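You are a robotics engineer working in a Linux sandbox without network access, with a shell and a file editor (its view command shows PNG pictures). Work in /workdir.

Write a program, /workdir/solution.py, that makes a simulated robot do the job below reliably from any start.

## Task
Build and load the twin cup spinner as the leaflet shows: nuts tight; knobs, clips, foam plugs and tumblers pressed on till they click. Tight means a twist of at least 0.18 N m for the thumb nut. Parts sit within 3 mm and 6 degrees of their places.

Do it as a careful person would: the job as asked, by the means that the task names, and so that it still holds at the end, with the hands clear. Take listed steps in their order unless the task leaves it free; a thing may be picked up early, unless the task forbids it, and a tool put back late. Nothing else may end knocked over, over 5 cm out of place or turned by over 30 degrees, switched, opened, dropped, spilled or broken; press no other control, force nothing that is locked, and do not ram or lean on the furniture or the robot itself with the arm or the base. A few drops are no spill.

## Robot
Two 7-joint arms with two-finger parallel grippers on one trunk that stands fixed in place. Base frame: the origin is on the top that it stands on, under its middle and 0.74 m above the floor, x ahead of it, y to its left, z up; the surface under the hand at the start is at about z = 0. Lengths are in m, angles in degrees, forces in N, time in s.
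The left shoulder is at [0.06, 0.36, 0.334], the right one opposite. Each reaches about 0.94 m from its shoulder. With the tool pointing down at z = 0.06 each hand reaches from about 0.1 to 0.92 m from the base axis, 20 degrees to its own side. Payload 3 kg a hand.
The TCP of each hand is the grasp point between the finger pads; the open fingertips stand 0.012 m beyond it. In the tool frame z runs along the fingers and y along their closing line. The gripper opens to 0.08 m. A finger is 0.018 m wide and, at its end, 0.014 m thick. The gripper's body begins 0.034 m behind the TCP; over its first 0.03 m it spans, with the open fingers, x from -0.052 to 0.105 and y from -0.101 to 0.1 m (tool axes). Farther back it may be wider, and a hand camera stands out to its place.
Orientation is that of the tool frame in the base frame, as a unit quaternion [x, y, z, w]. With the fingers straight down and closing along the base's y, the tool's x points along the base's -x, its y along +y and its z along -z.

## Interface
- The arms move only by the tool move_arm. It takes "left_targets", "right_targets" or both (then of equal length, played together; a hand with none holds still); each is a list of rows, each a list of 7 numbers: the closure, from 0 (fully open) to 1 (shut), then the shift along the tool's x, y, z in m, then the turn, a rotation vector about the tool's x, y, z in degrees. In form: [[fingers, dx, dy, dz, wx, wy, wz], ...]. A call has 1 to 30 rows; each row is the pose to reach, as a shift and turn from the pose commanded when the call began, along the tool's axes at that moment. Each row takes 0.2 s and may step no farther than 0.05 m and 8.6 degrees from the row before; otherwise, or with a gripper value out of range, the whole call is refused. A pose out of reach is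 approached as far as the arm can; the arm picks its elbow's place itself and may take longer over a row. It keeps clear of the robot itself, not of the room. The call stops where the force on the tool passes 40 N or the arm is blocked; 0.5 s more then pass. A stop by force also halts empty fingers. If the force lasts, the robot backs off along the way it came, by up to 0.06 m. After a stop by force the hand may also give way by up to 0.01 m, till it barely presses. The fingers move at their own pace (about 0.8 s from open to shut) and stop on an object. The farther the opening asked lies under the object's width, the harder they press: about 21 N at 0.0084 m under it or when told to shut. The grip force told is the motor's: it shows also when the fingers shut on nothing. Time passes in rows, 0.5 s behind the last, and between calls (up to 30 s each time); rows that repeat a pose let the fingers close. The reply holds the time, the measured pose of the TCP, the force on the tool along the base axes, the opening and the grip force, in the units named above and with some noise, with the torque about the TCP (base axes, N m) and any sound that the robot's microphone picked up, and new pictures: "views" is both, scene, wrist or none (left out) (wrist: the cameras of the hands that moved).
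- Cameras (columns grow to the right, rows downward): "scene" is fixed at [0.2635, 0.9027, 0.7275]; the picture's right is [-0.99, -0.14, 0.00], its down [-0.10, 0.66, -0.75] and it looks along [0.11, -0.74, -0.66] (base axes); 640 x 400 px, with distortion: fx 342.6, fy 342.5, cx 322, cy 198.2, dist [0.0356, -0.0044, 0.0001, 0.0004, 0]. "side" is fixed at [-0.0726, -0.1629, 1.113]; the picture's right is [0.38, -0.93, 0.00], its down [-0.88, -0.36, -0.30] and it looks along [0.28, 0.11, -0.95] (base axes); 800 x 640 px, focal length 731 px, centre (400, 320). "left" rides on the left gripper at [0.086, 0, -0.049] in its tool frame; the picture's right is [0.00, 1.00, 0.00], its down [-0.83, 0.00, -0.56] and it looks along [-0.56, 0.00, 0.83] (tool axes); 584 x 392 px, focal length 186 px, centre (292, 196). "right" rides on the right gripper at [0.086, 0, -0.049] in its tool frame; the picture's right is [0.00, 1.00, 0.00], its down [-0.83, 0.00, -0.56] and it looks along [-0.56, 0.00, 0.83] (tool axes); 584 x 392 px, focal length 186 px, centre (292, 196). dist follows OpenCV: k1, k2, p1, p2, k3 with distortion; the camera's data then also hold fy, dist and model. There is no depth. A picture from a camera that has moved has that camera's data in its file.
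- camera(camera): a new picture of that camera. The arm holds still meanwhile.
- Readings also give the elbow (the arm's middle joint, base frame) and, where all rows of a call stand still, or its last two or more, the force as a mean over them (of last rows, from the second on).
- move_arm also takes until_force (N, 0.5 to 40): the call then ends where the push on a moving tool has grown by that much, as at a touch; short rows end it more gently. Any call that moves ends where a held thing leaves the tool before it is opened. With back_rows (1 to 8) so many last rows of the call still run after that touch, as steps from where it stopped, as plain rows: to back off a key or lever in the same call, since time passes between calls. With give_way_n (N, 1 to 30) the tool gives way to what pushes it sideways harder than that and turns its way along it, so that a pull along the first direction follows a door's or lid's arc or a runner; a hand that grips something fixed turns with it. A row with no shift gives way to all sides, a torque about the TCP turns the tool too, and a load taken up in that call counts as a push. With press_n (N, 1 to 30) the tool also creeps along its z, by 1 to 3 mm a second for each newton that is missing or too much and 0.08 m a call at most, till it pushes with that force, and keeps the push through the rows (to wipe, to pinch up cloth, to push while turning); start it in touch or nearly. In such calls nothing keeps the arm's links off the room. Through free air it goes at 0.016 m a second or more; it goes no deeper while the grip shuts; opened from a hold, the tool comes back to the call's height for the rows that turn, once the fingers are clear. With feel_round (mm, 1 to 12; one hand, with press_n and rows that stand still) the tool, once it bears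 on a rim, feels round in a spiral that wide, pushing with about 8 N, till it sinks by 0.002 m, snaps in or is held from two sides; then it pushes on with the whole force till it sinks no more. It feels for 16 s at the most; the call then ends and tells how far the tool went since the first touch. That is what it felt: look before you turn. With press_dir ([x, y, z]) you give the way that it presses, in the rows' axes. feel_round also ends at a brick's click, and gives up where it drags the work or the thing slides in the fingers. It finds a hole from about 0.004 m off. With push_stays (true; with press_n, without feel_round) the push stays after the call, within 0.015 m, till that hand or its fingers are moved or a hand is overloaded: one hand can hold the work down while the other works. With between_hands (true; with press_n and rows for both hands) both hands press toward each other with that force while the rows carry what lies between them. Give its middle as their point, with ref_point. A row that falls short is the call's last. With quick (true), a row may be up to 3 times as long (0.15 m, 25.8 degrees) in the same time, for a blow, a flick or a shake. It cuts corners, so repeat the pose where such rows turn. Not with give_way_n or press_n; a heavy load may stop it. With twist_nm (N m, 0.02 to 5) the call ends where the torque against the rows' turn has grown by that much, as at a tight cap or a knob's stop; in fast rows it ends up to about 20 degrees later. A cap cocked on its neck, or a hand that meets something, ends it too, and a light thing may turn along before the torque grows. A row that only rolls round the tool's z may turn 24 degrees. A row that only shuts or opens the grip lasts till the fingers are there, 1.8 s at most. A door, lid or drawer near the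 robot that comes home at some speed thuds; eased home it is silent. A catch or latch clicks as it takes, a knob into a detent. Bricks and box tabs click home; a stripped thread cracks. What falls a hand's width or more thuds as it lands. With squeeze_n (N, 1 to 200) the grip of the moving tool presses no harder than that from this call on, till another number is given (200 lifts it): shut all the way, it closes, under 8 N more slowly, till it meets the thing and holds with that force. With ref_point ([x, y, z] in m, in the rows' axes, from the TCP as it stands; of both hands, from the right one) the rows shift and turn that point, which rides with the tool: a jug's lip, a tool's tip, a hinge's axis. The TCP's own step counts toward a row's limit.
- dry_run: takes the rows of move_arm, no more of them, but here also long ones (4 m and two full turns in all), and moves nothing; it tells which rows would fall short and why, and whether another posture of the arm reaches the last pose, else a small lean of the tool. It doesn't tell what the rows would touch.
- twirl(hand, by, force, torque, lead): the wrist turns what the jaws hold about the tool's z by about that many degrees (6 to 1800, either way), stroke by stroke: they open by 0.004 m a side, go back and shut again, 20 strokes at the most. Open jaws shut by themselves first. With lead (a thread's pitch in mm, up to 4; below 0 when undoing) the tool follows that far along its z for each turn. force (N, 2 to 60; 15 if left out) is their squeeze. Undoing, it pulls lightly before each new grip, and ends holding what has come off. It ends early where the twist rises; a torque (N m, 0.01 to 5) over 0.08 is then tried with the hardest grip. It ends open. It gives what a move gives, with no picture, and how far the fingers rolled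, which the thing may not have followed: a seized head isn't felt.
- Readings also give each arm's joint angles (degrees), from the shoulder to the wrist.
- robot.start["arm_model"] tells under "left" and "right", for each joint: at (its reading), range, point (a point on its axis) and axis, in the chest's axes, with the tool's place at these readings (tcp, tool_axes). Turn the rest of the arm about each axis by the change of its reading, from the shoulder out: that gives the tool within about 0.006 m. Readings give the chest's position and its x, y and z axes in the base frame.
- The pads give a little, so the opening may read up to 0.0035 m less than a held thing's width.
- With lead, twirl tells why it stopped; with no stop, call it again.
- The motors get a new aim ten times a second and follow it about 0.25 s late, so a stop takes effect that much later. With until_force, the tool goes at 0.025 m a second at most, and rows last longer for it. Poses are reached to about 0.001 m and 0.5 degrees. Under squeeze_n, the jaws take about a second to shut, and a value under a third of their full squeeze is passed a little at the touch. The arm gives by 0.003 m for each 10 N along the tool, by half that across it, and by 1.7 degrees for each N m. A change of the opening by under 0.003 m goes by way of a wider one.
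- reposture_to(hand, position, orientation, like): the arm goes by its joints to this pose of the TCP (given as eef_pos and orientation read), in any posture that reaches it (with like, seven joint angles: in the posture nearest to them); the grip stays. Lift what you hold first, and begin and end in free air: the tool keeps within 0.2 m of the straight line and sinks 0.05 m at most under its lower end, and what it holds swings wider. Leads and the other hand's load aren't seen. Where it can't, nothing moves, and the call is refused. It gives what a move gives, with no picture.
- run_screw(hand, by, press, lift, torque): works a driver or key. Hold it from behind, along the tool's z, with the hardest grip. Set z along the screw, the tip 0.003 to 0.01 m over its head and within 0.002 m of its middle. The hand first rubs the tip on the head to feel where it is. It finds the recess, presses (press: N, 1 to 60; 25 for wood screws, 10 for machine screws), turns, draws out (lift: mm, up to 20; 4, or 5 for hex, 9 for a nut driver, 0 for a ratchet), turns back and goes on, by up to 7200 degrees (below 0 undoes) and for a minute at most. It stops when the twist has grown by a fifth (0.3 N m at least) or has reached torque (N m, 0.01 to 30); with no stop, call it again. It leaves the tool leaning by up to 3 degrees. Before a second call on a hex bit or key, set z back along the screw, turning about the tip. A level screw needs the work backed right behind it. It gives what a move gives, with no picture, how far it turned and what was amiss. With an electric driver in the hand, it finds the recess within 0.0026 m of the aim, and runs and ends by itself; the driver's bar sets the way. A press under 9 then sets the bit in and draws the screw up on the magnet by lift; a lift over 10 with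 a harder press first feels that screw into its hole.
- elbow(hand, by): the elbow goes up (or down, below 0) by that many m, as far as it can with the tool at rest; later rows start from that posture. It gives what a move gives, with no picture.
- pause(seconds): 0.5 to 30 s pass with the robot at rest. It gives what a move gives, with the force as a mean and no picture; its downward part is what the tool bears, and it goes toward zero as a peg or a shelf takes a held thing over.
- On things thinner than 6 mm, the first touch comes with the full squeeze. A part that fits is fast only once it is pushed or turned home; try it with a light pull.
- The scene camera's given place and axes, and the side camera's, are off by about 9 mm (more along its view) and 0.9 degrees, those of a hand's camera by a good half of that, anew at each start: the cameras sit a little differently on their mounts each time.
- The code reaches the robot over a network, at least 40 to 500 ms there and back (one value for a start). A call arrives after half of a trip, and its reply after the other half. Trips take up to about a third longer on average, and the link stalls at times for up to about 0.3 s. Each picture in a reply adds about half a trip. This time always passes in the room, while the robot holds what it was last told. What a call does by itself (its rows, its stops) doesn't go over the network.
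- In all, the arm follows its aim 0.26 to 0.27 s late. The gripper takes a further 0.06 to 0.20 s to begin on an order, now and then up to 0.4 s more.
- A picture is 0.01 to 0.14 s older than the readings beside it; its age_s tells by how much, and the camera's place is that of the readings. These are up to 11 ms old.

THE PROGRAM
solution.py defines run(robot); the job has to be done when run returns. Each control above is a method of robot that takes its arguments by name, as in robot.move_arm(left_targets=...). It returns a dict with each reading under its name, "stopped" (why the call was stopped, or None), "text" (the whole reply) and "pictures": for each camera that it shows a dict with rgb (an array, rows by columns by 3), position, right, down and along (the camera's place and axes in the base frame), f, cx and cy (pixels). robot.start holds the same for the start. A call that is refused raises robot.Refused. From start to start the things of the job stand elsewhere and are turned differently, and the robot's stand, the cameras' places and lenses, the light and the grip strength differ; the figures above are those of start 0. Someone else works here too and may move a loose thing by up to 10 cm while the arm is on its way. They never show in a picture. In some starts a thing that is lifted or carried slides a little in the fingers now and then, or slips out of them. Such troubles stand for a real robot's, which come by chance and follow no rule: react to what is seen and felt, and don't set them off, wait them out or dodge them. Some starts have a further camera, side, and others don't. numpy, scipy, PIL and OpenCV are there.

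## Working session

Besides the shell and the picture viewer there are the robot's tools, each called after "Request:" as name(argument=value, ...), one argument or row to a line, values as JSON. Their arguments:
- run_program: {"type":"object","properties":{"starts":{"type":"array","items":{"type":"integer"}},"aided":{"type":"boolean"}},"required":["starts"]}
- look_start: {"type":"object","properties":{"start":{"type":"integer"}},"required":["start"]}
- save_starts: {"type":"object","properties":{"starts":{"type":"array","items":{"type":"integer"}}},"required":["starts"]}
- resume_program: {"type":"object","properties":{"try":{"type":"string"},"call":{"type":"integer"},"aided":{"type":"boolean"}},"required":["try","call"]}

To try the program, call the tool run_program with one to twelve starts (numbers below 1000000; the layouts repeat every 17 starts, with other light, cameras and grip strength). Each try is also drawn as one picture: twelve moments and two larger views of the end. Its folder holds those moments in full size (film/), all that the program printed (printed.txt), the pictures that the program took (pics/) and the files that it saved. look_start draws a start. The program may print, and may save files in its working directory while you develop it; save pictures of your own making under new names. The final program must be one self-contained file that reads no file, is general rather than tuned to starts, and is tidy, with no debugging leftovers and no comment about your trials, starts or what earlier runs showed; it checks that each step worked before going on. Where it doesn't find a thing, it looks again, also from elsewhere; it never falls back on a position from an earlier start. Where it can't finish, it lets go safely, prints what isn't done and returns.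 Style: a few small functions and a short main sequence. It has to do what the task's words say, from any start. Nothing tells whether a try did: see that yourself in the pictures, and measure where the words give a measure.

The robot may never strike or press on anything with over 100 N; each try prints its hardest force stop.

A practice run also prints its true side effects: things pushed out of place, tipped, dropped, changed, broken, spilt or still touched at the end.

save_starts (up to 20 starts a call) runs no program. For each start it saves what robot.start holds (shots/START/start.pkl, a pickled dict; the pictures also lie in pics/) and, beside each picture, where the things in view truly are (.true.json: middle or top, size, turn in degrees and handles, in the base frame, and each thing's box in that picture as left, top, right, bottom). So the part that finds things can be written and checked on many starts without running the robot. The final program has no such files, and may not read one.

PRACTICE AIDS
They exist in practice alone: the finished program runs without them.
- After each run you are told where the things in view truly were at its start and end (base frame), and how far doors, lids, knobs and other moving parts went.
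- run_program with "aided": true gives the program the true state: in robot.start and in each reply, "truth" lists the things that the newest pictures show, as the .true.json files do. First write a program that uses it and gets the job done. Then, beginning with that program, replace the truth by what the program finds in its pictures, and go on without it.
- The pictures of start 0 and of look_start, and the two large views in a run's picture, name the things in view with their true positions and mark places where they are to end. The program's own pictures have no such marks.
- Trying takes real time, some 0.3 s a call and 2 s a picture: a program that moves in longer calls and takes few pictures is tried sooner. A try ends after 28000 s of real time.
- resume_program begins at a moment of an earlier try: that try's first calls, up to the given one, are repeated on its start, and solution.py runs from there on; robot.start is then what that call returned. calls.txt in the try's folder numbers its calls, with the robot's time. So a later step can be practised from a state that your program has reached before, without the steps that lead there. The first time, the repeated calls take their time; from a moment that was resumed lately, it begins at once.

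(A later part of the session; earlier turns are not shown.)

View /workdir/v/a.png

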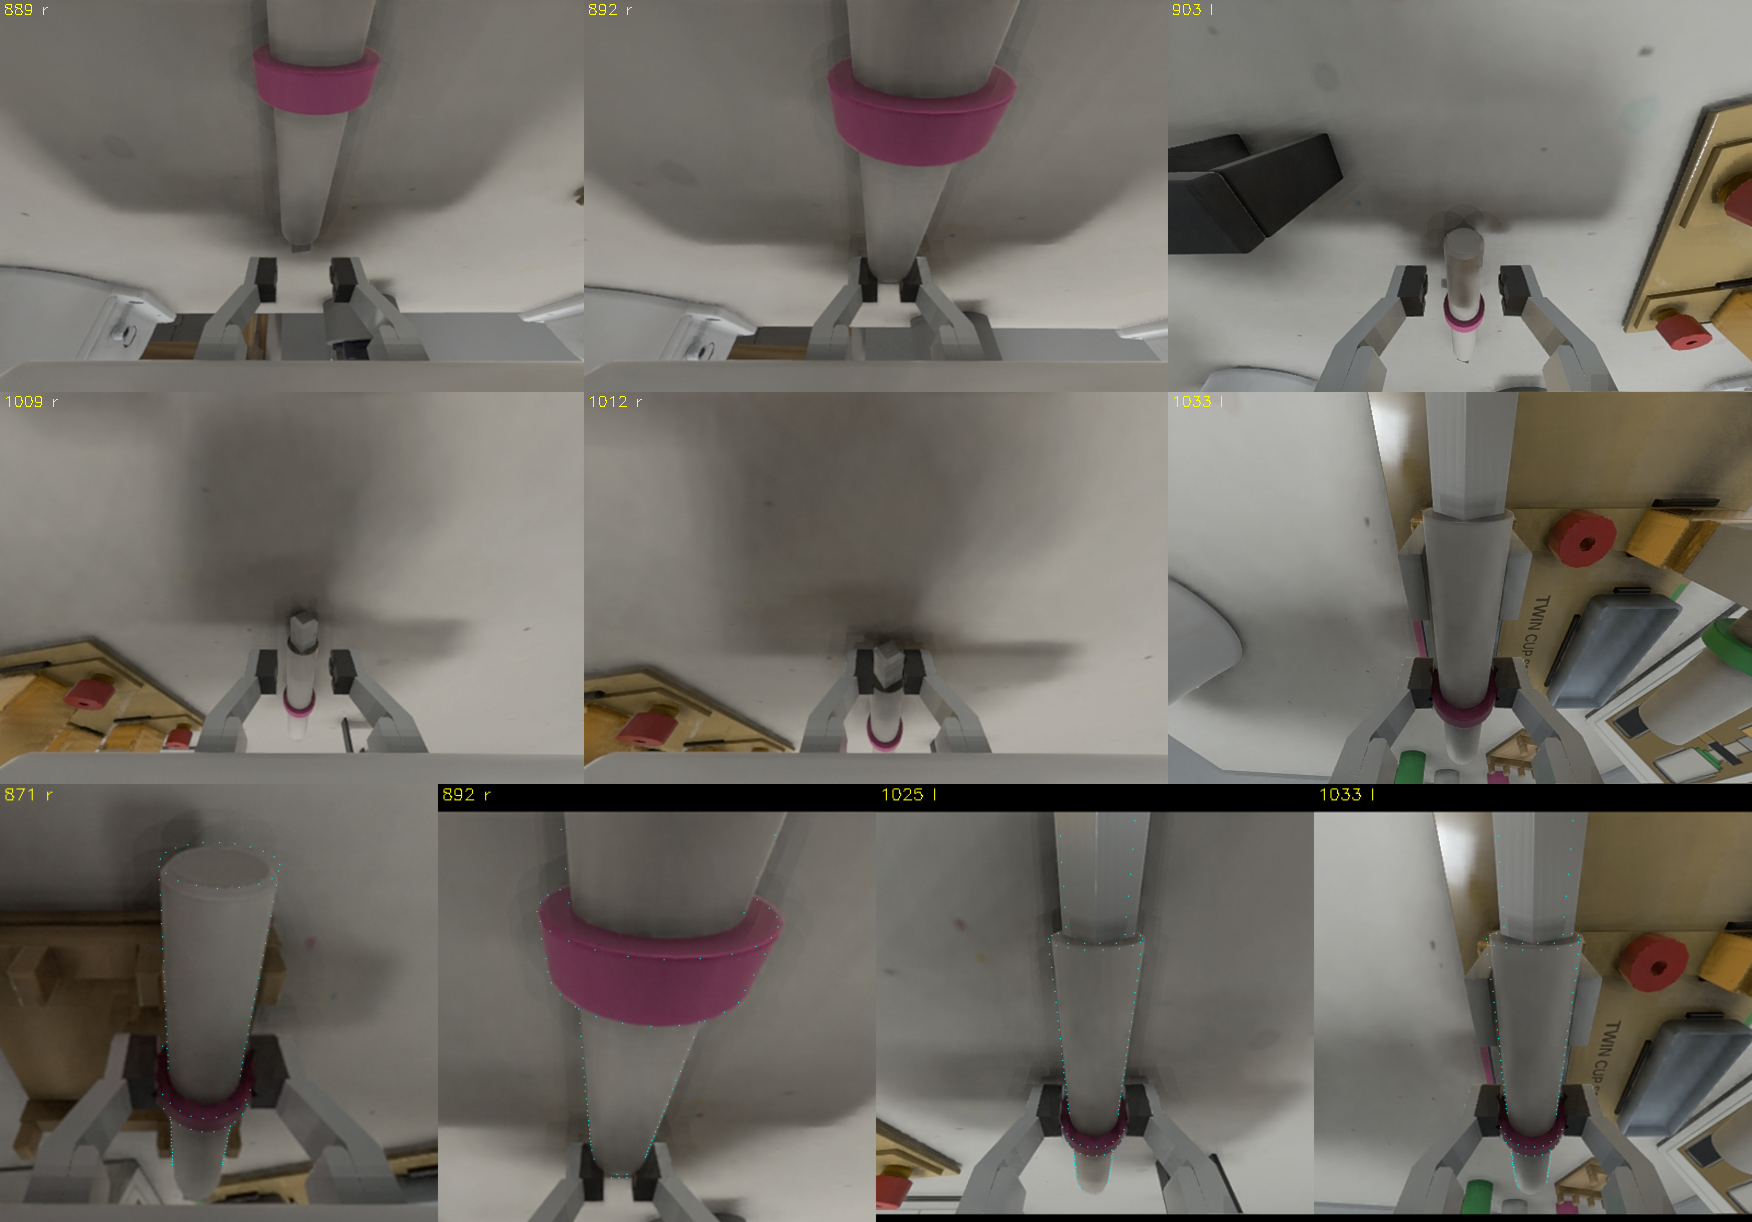

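```bash
cd /workdir; ls; wc -l src/*.py; cat src/10_geom.py src/20_parts.py src/25_kinds.py
```

```text
__pycache__
dev
pics
runs
shots
solution.py
src
start0
v
  246 src/10_geom.py
   51 src/20_parts.py
  110 src/25_kinds.py
  136 src/30_kin.py
  237 src/40_arm.py
  255 src/50_vision.py
  162 src/60_plan.py
  215 src/70_survey.py
  403 src/80_skills.py
  128 src/90_main.py
 1943 total
"""Builds and loads the twin cup spinner. Lengths are in mm, angles in degrees, poses are 4 x 4 matrices."""
import itertools
import re
from functools import cached_property

import cv2
import numpy as np
from numpy.linalg import inv, norm
from scipy.spatial.distance import cdist
from scipy.spatial.transform import Rotation

cv2.setNumThreads(1)
X, Y, Z = np.eye(3)
FAR = 40.0  # clearances beyond this don't matter
TRIES = 6
RANDOM = np.random.default_rng(0)


class Trouble(Exception):
    """A step did not work out."""


# ---------------------------------------------------------------- geometry

def pose(shift=(0, 0, 0), turn=(0, 0, 0)):
    """The pose with this shift and rotation vector."""
    result = np.eye(4)
    result[:3, :3], result[:3, 3] = cv2.Rodrigues(np.radians(turn, dtype=float))[0], shift
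    return result


def axes_pose(origin, x, z):
    return np.vstack([np.column_stack([x, np.cross(z, x), z, origin]), [0, 0, 0, 1]])


def turn_about(point, turn):
    return pose(point, turn) @ pose(-np.asarray(point, float))


def raised(frames, heights):
    frames = np.array(frames)
    frames[..., 2, 3] += heights
    return frames


def turn_of(frame):
    return np.degrees(Rotation.from_matrix(frame[..., :3, :3]).as_rotvec())


def apply(frame, points):
    """Points carried by a pose, or by each of several."""
    return points @ np.swapaxes(frame[..., :3, :3], -1, -2) + frame[..., None, :3, 3]


def unit(vector):
    return vector / np.maximum(norm(vector, axis=-1, keepdims=True), 1e-9)


def blend(first, last, share):
    return pose(share * (last - first)[:3, 3]) @ first @ pose(turn=share * turn_of(inv(first) @ last))


def between(first, last, step, turn_step):
    """Evenly spaced poses that lead from first to last."""
    count = int(max(norm((last - first)[:3, 3]) / step, norm(turn_of(inv(first) @ last)) / turn_step)) + 1
    return [blend(first, last, k / count) for k in range(1, count + 1)]


class Solid:
    """A box whose edges along one axis may be rounded; fully rounded, it is a cylinder."""

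    def __init__(self, x, y, z, radius=0.0, axis=2, colour=None):
        low, high = np.array([span if np.ndim(span) else (-span, span) for span in (x, y, z)], float).T
        self.centre, self.half, self.radius, self.colour = (low + high) / 2, (high - low) / 2, radius, colour
        self.order = [(axis + 1) % 3, (axis + 2) % 3, axis]
        self.u, self.v, self.w = np.eye(3)[self.order]
        self.length = self.half[axis]
        self.core = (self.half - radius) * (self.u + self.v)

    def distance(self, points):
        u, v, w = (abs(points[..., k] - self.centre[k]) - self.half[k] for k in self.order)
        u, v = u + self.radius, v + self.radius
        side = np.hypot(np.maximum(u, 0), np.maximum(v, 0)) + np.minimum(np.maximum(u, v), 0) - self.radius
        return np.hypot(np.maximum(side, 0), np.maximum(w, 0)) + np.minimum(np.maximum(side, w), 0)

    def outward(self, angles):
        """Side normals at these angles (radians) and the outline's points that belong to them."""
        normals = np.outer(np.cos(angles), self.u) + np.outer(np.sin(angles), self.v)
        return normals, self.centre + np.sign(normals) * self.core + self.radius * normals

    def outline(self, step):
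        """Points and tangents round the middle cross-section."""
        corners = self.outward((np.arange(64) + 0.5) * np.pi / 32)[1]
        sides = np.roll(corners, -1, 0) - corners
        ends = np.cumsum(norm(sides, axis=1))
        count = max(int(ends[-1] / step), 8)
        along = (np.arange(count) + 0.5) * ends[-1] / count
        k = np.searchsorted(ends, along)
        return corners[k] + sides[k] - unit(sides[k]) * (ends[k] - along)[:, None], unit(sides[k])

    def skin(self, step):
        """Points all over the surface."""
        loop = np.vstack([self.outline(step)[0], self.outward(np.pi / 4 * np.arange(1, 8, 2))[1]])
        heights = np.linspace(-self.length, self.length, int(2 * self.length / step) + 2)
        spans = [np.linspace(-h, h, int(2 * h / step) + 2)[1:-1] for h in self.half[self.order[:2]]]
        cap = self.centre + np.reshape([a * self.u + b * self.v for a, b in itertools.product(*spans)], (-1, 3))
        cap = cap[self.distance(cap) < 0]
        return np.vstack([loop + h * self.w for h in heights] + [cap + h * self.w for h in heights[[0, -1]]])

    def creases(self, step):
        """Points and tangents along the sharp edges."""
        loop, tangents = self.outline(step)
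        lines = [(loop + h * self.w, tangents) for h in (-self.length, self.length)]
        return lines + (self.uprights(np.pi / 4 * np.arange(1, 8, 2), step) if not self.radius else [])

    def limbs(self, eye, step):
        """Points and tangents along the two lines where the rounded side turns away from the eye."""
        angles = (np.arange(180) + 0.5) * np.pi / 90
        normals, points = self.outward(angles)
        facing = ((eye - points) * normals).sum(1) > 0
        return self.uprights(angles[facing != np.roll(facing, 1)], step) if self.radius else []

    def uprights(self, angles, step):
        heights = np.linspace(-self.length, self.length, int(2 * self.length / step) + 2)[1:-1, None]
        return [(foot + heights * self.w, np.tile(self.w, (len(heights), 1))) for foot in self.outward(angles)[1]]

    @cached_property
    def faces(self):
        normals, points = self.outward(np.linspace(0, 2 * np.pi, 24 if self.radius else 4, endpoint=False))
        offsets = np.r_[(normals * points).sum(1), self.length + np.array([1, -1]) * (self.centre @ self.w)]
        return np.vstack([normals, self.w, -self.w]), offsets - 0.1 - 0.009 * self.radius

    def hides(self, points, eye):
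        normals, offsets = self.faces
        slope = normals @ (eye - points).T + 1e-9
        crossing = (offsets[:, None] - normals @ points.T) / slope
        return np.where(slope < 0, crossing, 0).max(0) < np.where(slope > 0, crossing, 1).min(0)


def cylinder(radius, span, axis=2, at=(0, 0), colour=None):
    spans = [(c - radius, c + radius) for c in at]
    spans.insert(axis, span)
    return Solid(*spans, radius, axis, colour)


class Shape:
    """A union of solids."""

    def __init__(self, *solids, step=10.0):
        self.solids, self.step = solids, step
        low = np.min([s.centre - s.half for s in solids], 0)
        high = np.max([s.centre + s.half for s in solids], 0)
        self.centre, self.size = (low + high) / 2, high - low
        self.corners = np.array(list(itertools.product(*zip(low, high))))

    def distance(self, points):
        return np.min([s.distance(points) for s in self.solids], 0)

    def hides(self, points, eye):
        return np.any([s.hides(points, eye) for s in self.solids], 0)

    @cached_property
    def skin(self):
        points = np.vstack([s.skin(self.step) for s in self.solids])
        return points[self.distance(points) > -0.2]

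    @cached_property
    def patches(self):
        """For each colour, points on the surface, away from the edges."""
        found = {}
        for solid in self.solids:
            if solid.colour not in (None, 'steel') and np.sort(solid.half)[1] > 3:
                points = solid.skin(self.step / 2)
                inner = (abs(points - solid.centre) < solid.half - 1.5).sum(1) >= 2 - bool(solid.radius)
                found.setdefault(solid.colour, []).append(points[inner & (self.distance(points) > -0.2)])
        return [(colour, RANDOM.permutation(np.vstack(points))[:150]) for colour, points in found.items()]

    @cached_property
    def creases(self):
        """For each solid, its sharp edges without the seams where it runs flush into a like one."""
        found = []
        for solid in self.solids:
            points, tangents = map(np.vstack, zip(*solid.creases(self.step / 3)))
            across = unit(np.cross(tangents, (0.3, 0.5, 0.8)))
            ring = [points + 0.3 * (np.cos(a) * across + np.sin(a) * np.cross(tangents, across))
                    for a in np.arange(12) * np.pi / 6]
            alike = Shape(*(s for s in self.solids if s.colour == solid.colour))
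            sharp = ~np.isin((alike.distance(np.array(ring)) < 0).sum(0), (5, 6, 7, 12))
            found.append((points[sharp], tangents[sharp]))
        return found

    def edges(self, eye):
        """Points and tangents of the edges that a camera at this point can tell apart.

        Black shows only its outline, a thin blue wall only its lit rim, any other thin solid only its outline."""
        lines = [(*line, np.full(len(line[0]), k)) for k, solid in enumerate(self.solids)
                 for line in [self.creases[k]] + solid.limbs(eye, self.step / 3)]
        points, tangents, owner = map(np.concatenate, zip(*lines))
        seen = ~self.hides(points, eye)
        points, tangents, owner = points[seen], tangents[seen], owner[seen]
        beyond, plain = points + 200 * unit(points - eye), np.ones(len(points), bool)
        black = np.array([solid.colour == 'black' for solid in self.solids])[owner]
        for k, solid in enumerate(self.solids):
            which = black if solid.colour == 'black' else owner == k
            if solid.colour == 'black' or norm(eye - solid.centre) > 70 * solid.half.min():
                plain[which] &= solid.hides(points[which], beyond[which]) == (solid.colour == 'blue')
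        return points[plain], tangents[plain]


class Thing:
    """A shape that stands somewhere in the room. Its riders keep their places on it when it moves."""

    def __init__(self, name, shape, place=None):
        self.name, self.shape, self.riders, self.pose = name, shape, [], place

    @property
    def pose(self):
        return self._pose

    @pose.setter
    def pose(self, place):
        self._pose = place
        for rider in self.riders:
            rider.pose = place @ rider.place

    @property
    def centre(self):
        return apply(self.pose, self.shape.centre)[0]


def clearance(points, things, radii=0.0):
    """For each row of points, how far the balls round them stay from the things."""
    flat = points.reshape(-1, 3)
    radii = np.broadcast_to(radii, points.shape[:-1]).ravel()
    best, reach = np.full(len(flat), FAR), FAR + radii.max()
    low, high = flat.min(0) - reach, flat.max(0) + reach
    for thing in things:
        corners = apply(thing.pose, thing.shape.corners)
        first, last = corners.min(0), corners.max(0)
        if (first < high).all() and (last > low).all():
            near = np.flatnonzero(flat[:, 2] < last[2] + reach)
            near = near[((flat[near] > first - reach) & (flat[near] < last + reach)).all(1)]
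            distance = thing.shape.distance(apply(inv(thing.pose), flat[near])) - radii[near]
            best[near] = np.minimum(best[near], distance)
    return best.reshape(points.shape[:-1]).min(-1)


# ---------------------------------------------------------------- the kit

def mirrored(*spans):
    """A span and its mirror image."""
    return [(low, high) for a, b in spans for low, high in ((a, b), (-b, -a))]


STUDS = np.array([(-170, -60, 0), (-170, 60, 0), (-15, 0, 0)], float)


def plate_shape():
    solids = [Solid(190, 100, (0, 7), colour='gold')]
    solids += [cylinder(3, (7, 20), at=stud[:2], colour='steel') for stud in STUDS]
    for lane, side in itertools.product((-60, 60), (-1, 1)):
        for x, y, length, width in ((-115, 26.5 * side, 25, 2), (-15 + 14.5 * side, 0, 2, 16),
                                    (100 + 73 * side, 0, 2, 12), (100, 30 * side, 50, 2)):
            solids.append(Solid((x - length, x + length), (lane + y - width, lane + y + width), (7, 10), colour='black'))
    return Shape(*solids, step=18.0)


def arm_shape(colour):
    return Shape(Solid((-85, -63), 6, 6, colour='steel'), cylinder(11, (-63, 85), 0, colour='white'),
                 cylinder(15, (10.5, 18.5), 0, colour=colour))


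PLATE = plate_shape()
MOTOR = Shape(Solid((-62, 32), 24, (0, 4), colour='gold'), Solid((-6.5, 36), 23, (4, 85), 2, colour='gold'),
              cylinder(3, (85, 96), at=(14, 0), colour='steel'), cylinder(13, (36, 62), 0, (0, 62), 'steel'))
BRIDGE = Shape(Solid(12, 83, (0, 4), colour='gold'),
               *(Solid(12, y, (4, 28), colour='gold') for y in mirrored((37.5, 83))),
               *(Solid(12, y, (28, 34), colour='gold') for y in mirrored((42.5, 78))),
               *(Solid(4, y, (34, 42), colour='steel') for y in mirrored((52, 68))))
NUT = Shape(cylinder(8.3, (0, 8)), cylinder(12.8, (8, 20.3), colour='red'), step=7.0)
KNOB = Shape(cylinder(10.6, (0, 18), colour='black'), step=7.0)
SADDLE = Shape(Solid(12, 18, (0, 14.5), colour='white'),
               *(Solid(12, y, (14.5, 30), colour='white') for y in mirrored((11.5, 18))), step=8.0)
CLIP = Shape(Solid(12, 23, (46, 53), colour='black'),
             *(Solid(12, y, (0, 46), colour='black') for y in mirrored((19, 23))), step=8.0)
TRAY = Shape(Solid(69, 26, (0, 2), colour='blue'),
             *(Solid(66, y, (0, 16), colour='blue') for y in mirrored((24.5, 27))),
             *(Solid(x, 23, (0, 16), colour='blue') for x in mirrored((67.5, 70))))
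ARMS = {colour: arm_shape(colour) for colour in ('green', 'pink')}
PLUGS = {colour: Shape(cylinder(23, (0, 126), colour=colour), step=12.0) for colour in ('green', 'pink')}
TUMBLERS = {colour: Shape(cylinder(26.5, (0, 130), colour=colour), step=12.0) for colour in ('white', 'black')}

WALL = Shape(Solid((8, 2000), 2000, (0, 2000)))
RACK = Shape(Solid(58, 50, (0, 8)), *(Solid(x, 50, (0, 24)) for x in mirrored((38, 52))))
LEAFLET = Shape(Solid((0, 4), 211, (7, 103)), Solid((-0.5, 0), (-185, -54), (19, 87), colour='gold'), step=24.0)
LEAFLET_STAND = Shape(Solid((0, 12), 212, (0, 308)), Solid((0, 130), 170, (0, 308)))
LEAN = pose(turn=31 * Y)

class Grasp:
    """The tool's pose in a part's frame, the part's width there, and a cost for being less than ideal."""

    def __init__(self, tool, width, cost):
        self.tool, self.width, self.cost = tool, width, cost


def grasps(points, width, closing=Y, pitches=range(-45, 46, 15), ideal=0, cost=0):
    """Grasps at some points, the best first, pitched about the closing line, with the camera on either side."""
    return [Grasp(pose(point, pitch * closing) @ axes_pose(np.zeros(3), side * np.cross(Z, closing), -Z), width,
                  cost + 6 * k + 0.3 * abs(pitch - ideal))
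            for k, point in enumerate(points) for pitch in pitches for side in (1, -1)]


def lying(shape, turn):
    """The pose in which a shape, turned so, touches the bench."""
    return pose(-apply(pose(turn=turn), shape.skin)[:, 2].min() * Z, turn)


class Kind:
    """A kind of part: how it looks, how it is held, how it goes on and how it may lie after a fall."""

    def __init__(self, shape, likeness, folds, holds, entry, force, clicks=False, falls=(), spots=()):
        self.shape, self.likeness, self.folds = shape, likeness, folds
        self.entry, self.force, self.clicks = np.array(entry, float), force, clicks
        self.grasps = holds[::2] if folds == ROUND else holds
        self.turns = np.array([pose(turn=360 * k / folds * Z) for k in range(folds)])
        self.rests = [lying(shape, turn) for turn in (0 * Z, *falls)]
        self.spares = [Grasp(grasp.tool @ pose(-back * Z), width, 30 + 2 * back) for point, width, closing in spots
                       for grasp in grasps([point], width, closing, range(-180, 180, 15)) for back in (0, 6.5)]


class ArmKind(Kind):
    """A collar arm. It comes on a rack; on the bench it lies on its collar and rolls."""

    def __init__(self, shape):
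        holds = grasps([(14.5, 0, 0)], 30, ideal=15) + grasps([(70, 0, 0), (76, 0, 0)], 22, Y, range(-60, 61, 15), cost=40)
        super().__init__(shape, 0.52, 1, holds, (26, 0, 0), 7)
        self.rests = [pose(RACK_HEIGHT * Z), lying(shape, -3 * Y)]
        self.pinches = grasps([(-75, 0, 7)], 14)


def sleeve_grasps(width, top):
    tilts = (-90, -75, -60, -45, -30, 30, 45, 60, 75, 90)
    holds = grasps([(0, 0, top - depth) for depth in (45, 28, 14)], width, pitches=tilts)
    for hold in holds:
        hold.cost = 0.2 * (hold.tool[2, 3] - top + 45)
    return holds


ROUND = 24
RACK_HEIGHT = 27
AXIS_HEIGHT = 69  # of the motors' sockets
SOCKET_DEPTH = 22
NUT_TRAVEL = 6.7  # how far a nut runs down its stud
TIGHT = 0.23  # N m
DRAG_LEVER = 200  # how far from its middle the plate rubs on the bench
KINDS = {
    'motor': Kind(MOTOR, 0.67, 1, grasps([(14, 0, 70), (14, 0, 76)], 48)
                  + grasps([(14, y, z) for y, z in ((16, 33), (-16, 33), (22, 82), (-22, 82), (0, 88.5))], 44, X,
                           range(-75, 76, 15), cost=80), (0, 0, 17), 8,
                  falls=(90 * X, -90 * X), spots=[((14, y, 76), 44, X) for y in (-12, 12)]),
    'bridge': Kind(BRIDGE, 0.6, 2, grasps([(0, 60, 22)], 46) + grasps([(0, 60, 22)], 24, X, cost=60), (0, 0, 17), 8,
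                   falls=[90 * Y], spots=[((0, 60, 20), 46, Y)]),
    'nut': Kind(NUT, 0.85, ROUND, grasps([(0, 0, 18), (0, 0, 21.5)], 25.5, pitches=range(-63, 64, 9)), (0, 0, 7.5), 4,
                falls=(90 * Y, 61 * Y, 180 * Y), spots=[((0, 0, z), 25.5, Y) for z in (9, 15)]),
    'knob': Kind(KNOB, 0.9, ROUND, grasps([(0, 0, 16), (0, 0, 19), (0, 0, 22)], 21), (0, 0, 13), 12, True,
                 falls=[90 * Y], spots=[((0, 0, 12), 21, Y)]),
    'saddle': Kind(SADDLE, 0.45, 2, grasps([(0, 0, 21), (0, 0, 26)], 36)[::2]
                   + grasps([(0, 0, 17), (0, 14, 24), (0, -14, 24)], 24, X, cost=50)[::2], (0, 0, 11), 8,
                   falls=(90 * Y, 90 * X, 180 * X), spots=[((0, 0, 15), 36, Y), ((0, 0, 12), 24, X)]),
    'tray': Kind(TRAY, 0.8, 2, grasps([(0, 0, 17.5), (0, 0, 20.5), (25, 0, 20.5), (-25, 0, 20.5)], 54)[::2],
                 (0, 0, 7), 6),
    'clip': Kind(CLIP, 0.76, 2, grasps([(0, 0, 44)], 46)[::2]
                 + grasps([(0, 0, 59.5), (0, 19, 55), (0, -19, 55)], 24, X, cost=80)[::2], (0, 0, 48), 12, True,
                 falls=(90 * Y, 90 * X, 180 * X), spots=[((0, 0, 44), 46, Y), ((0, 19, 50), 24, X), ((0, 19, 25), 24, X)]),
    **{f'{colour} arm': ArmKind(shape) for colour, shape in ARMS.items()},
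    **{f'{colour} plug': Kind(shape, 0.84, ROUND, sleeve_grasps(46, 128), (71, 0, 0), 12, True, [90 * Y])
       for colour, shape in PLUGS.items()},
    **{f'{colour} tumbler': Kind(shape, likeness, ROUND, sleeve_grasps(53, 130), (122, 0, 0), 12, True, [90 * Y])
       for (colour, shape), likeness in zip(TUMBLERS.items(), (0.58, 0.9))},
}
SEARCH_ORDER = ('motor', 'bridge', 'nut', 'clip', 'knob', 'saddle', 'green plug', 'pink plug', 'black tumbler', 'tray',
                'green arm', 'pink arm', 'white tumbler')


def leaflet_steps():
    """The kinds of the parts and their places on the plate, in the leaflet's order."""
    def pair(kinds, x, z, turn=0 * Y):
        return [(kind, pose((x, lane, z), turn)) for kind, lane in zip(kinds, (60, -60))]

    return (pair(['motor'] * 2, -124, 7) + [('bridge', pose((-15, 0, 7)))]
            + pair(['nut'] * 2, -170, 10 + NUT_TRAVEL) + [('nut', pose((-15, 0, 10 + NUT_TRAVEL)))]
            + pair(['knob'] * 2, -110, 93) + pair(['saddle'] * 2, -15, 41) + pair(['tray'] * 2, 100, 7)
            + pair(['green arm', 'pink arm'], 1, AXIS_HEIGHT) + pair(['clip'] * 2, -15, 35)
            + pair(['green plug', 'pink plug'], 20, 68, 90 * Y)
            + pair(['white tumbler', 'black tumbler'], 31, 68, 90 * Y))


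class Part(Thing):
    """A part of the kit. Once fitted, it has a place on the plate; while astray, it is not where its pose says."""

    def __init__(self, name):
        super().__init__(name, KINDS[name].shape)
        self.kind, self.place, self.astray = KINDS[name], None, True

    @property
    def toppled(self):
        return bool(self.pose[2, 2] < 0.9)
```

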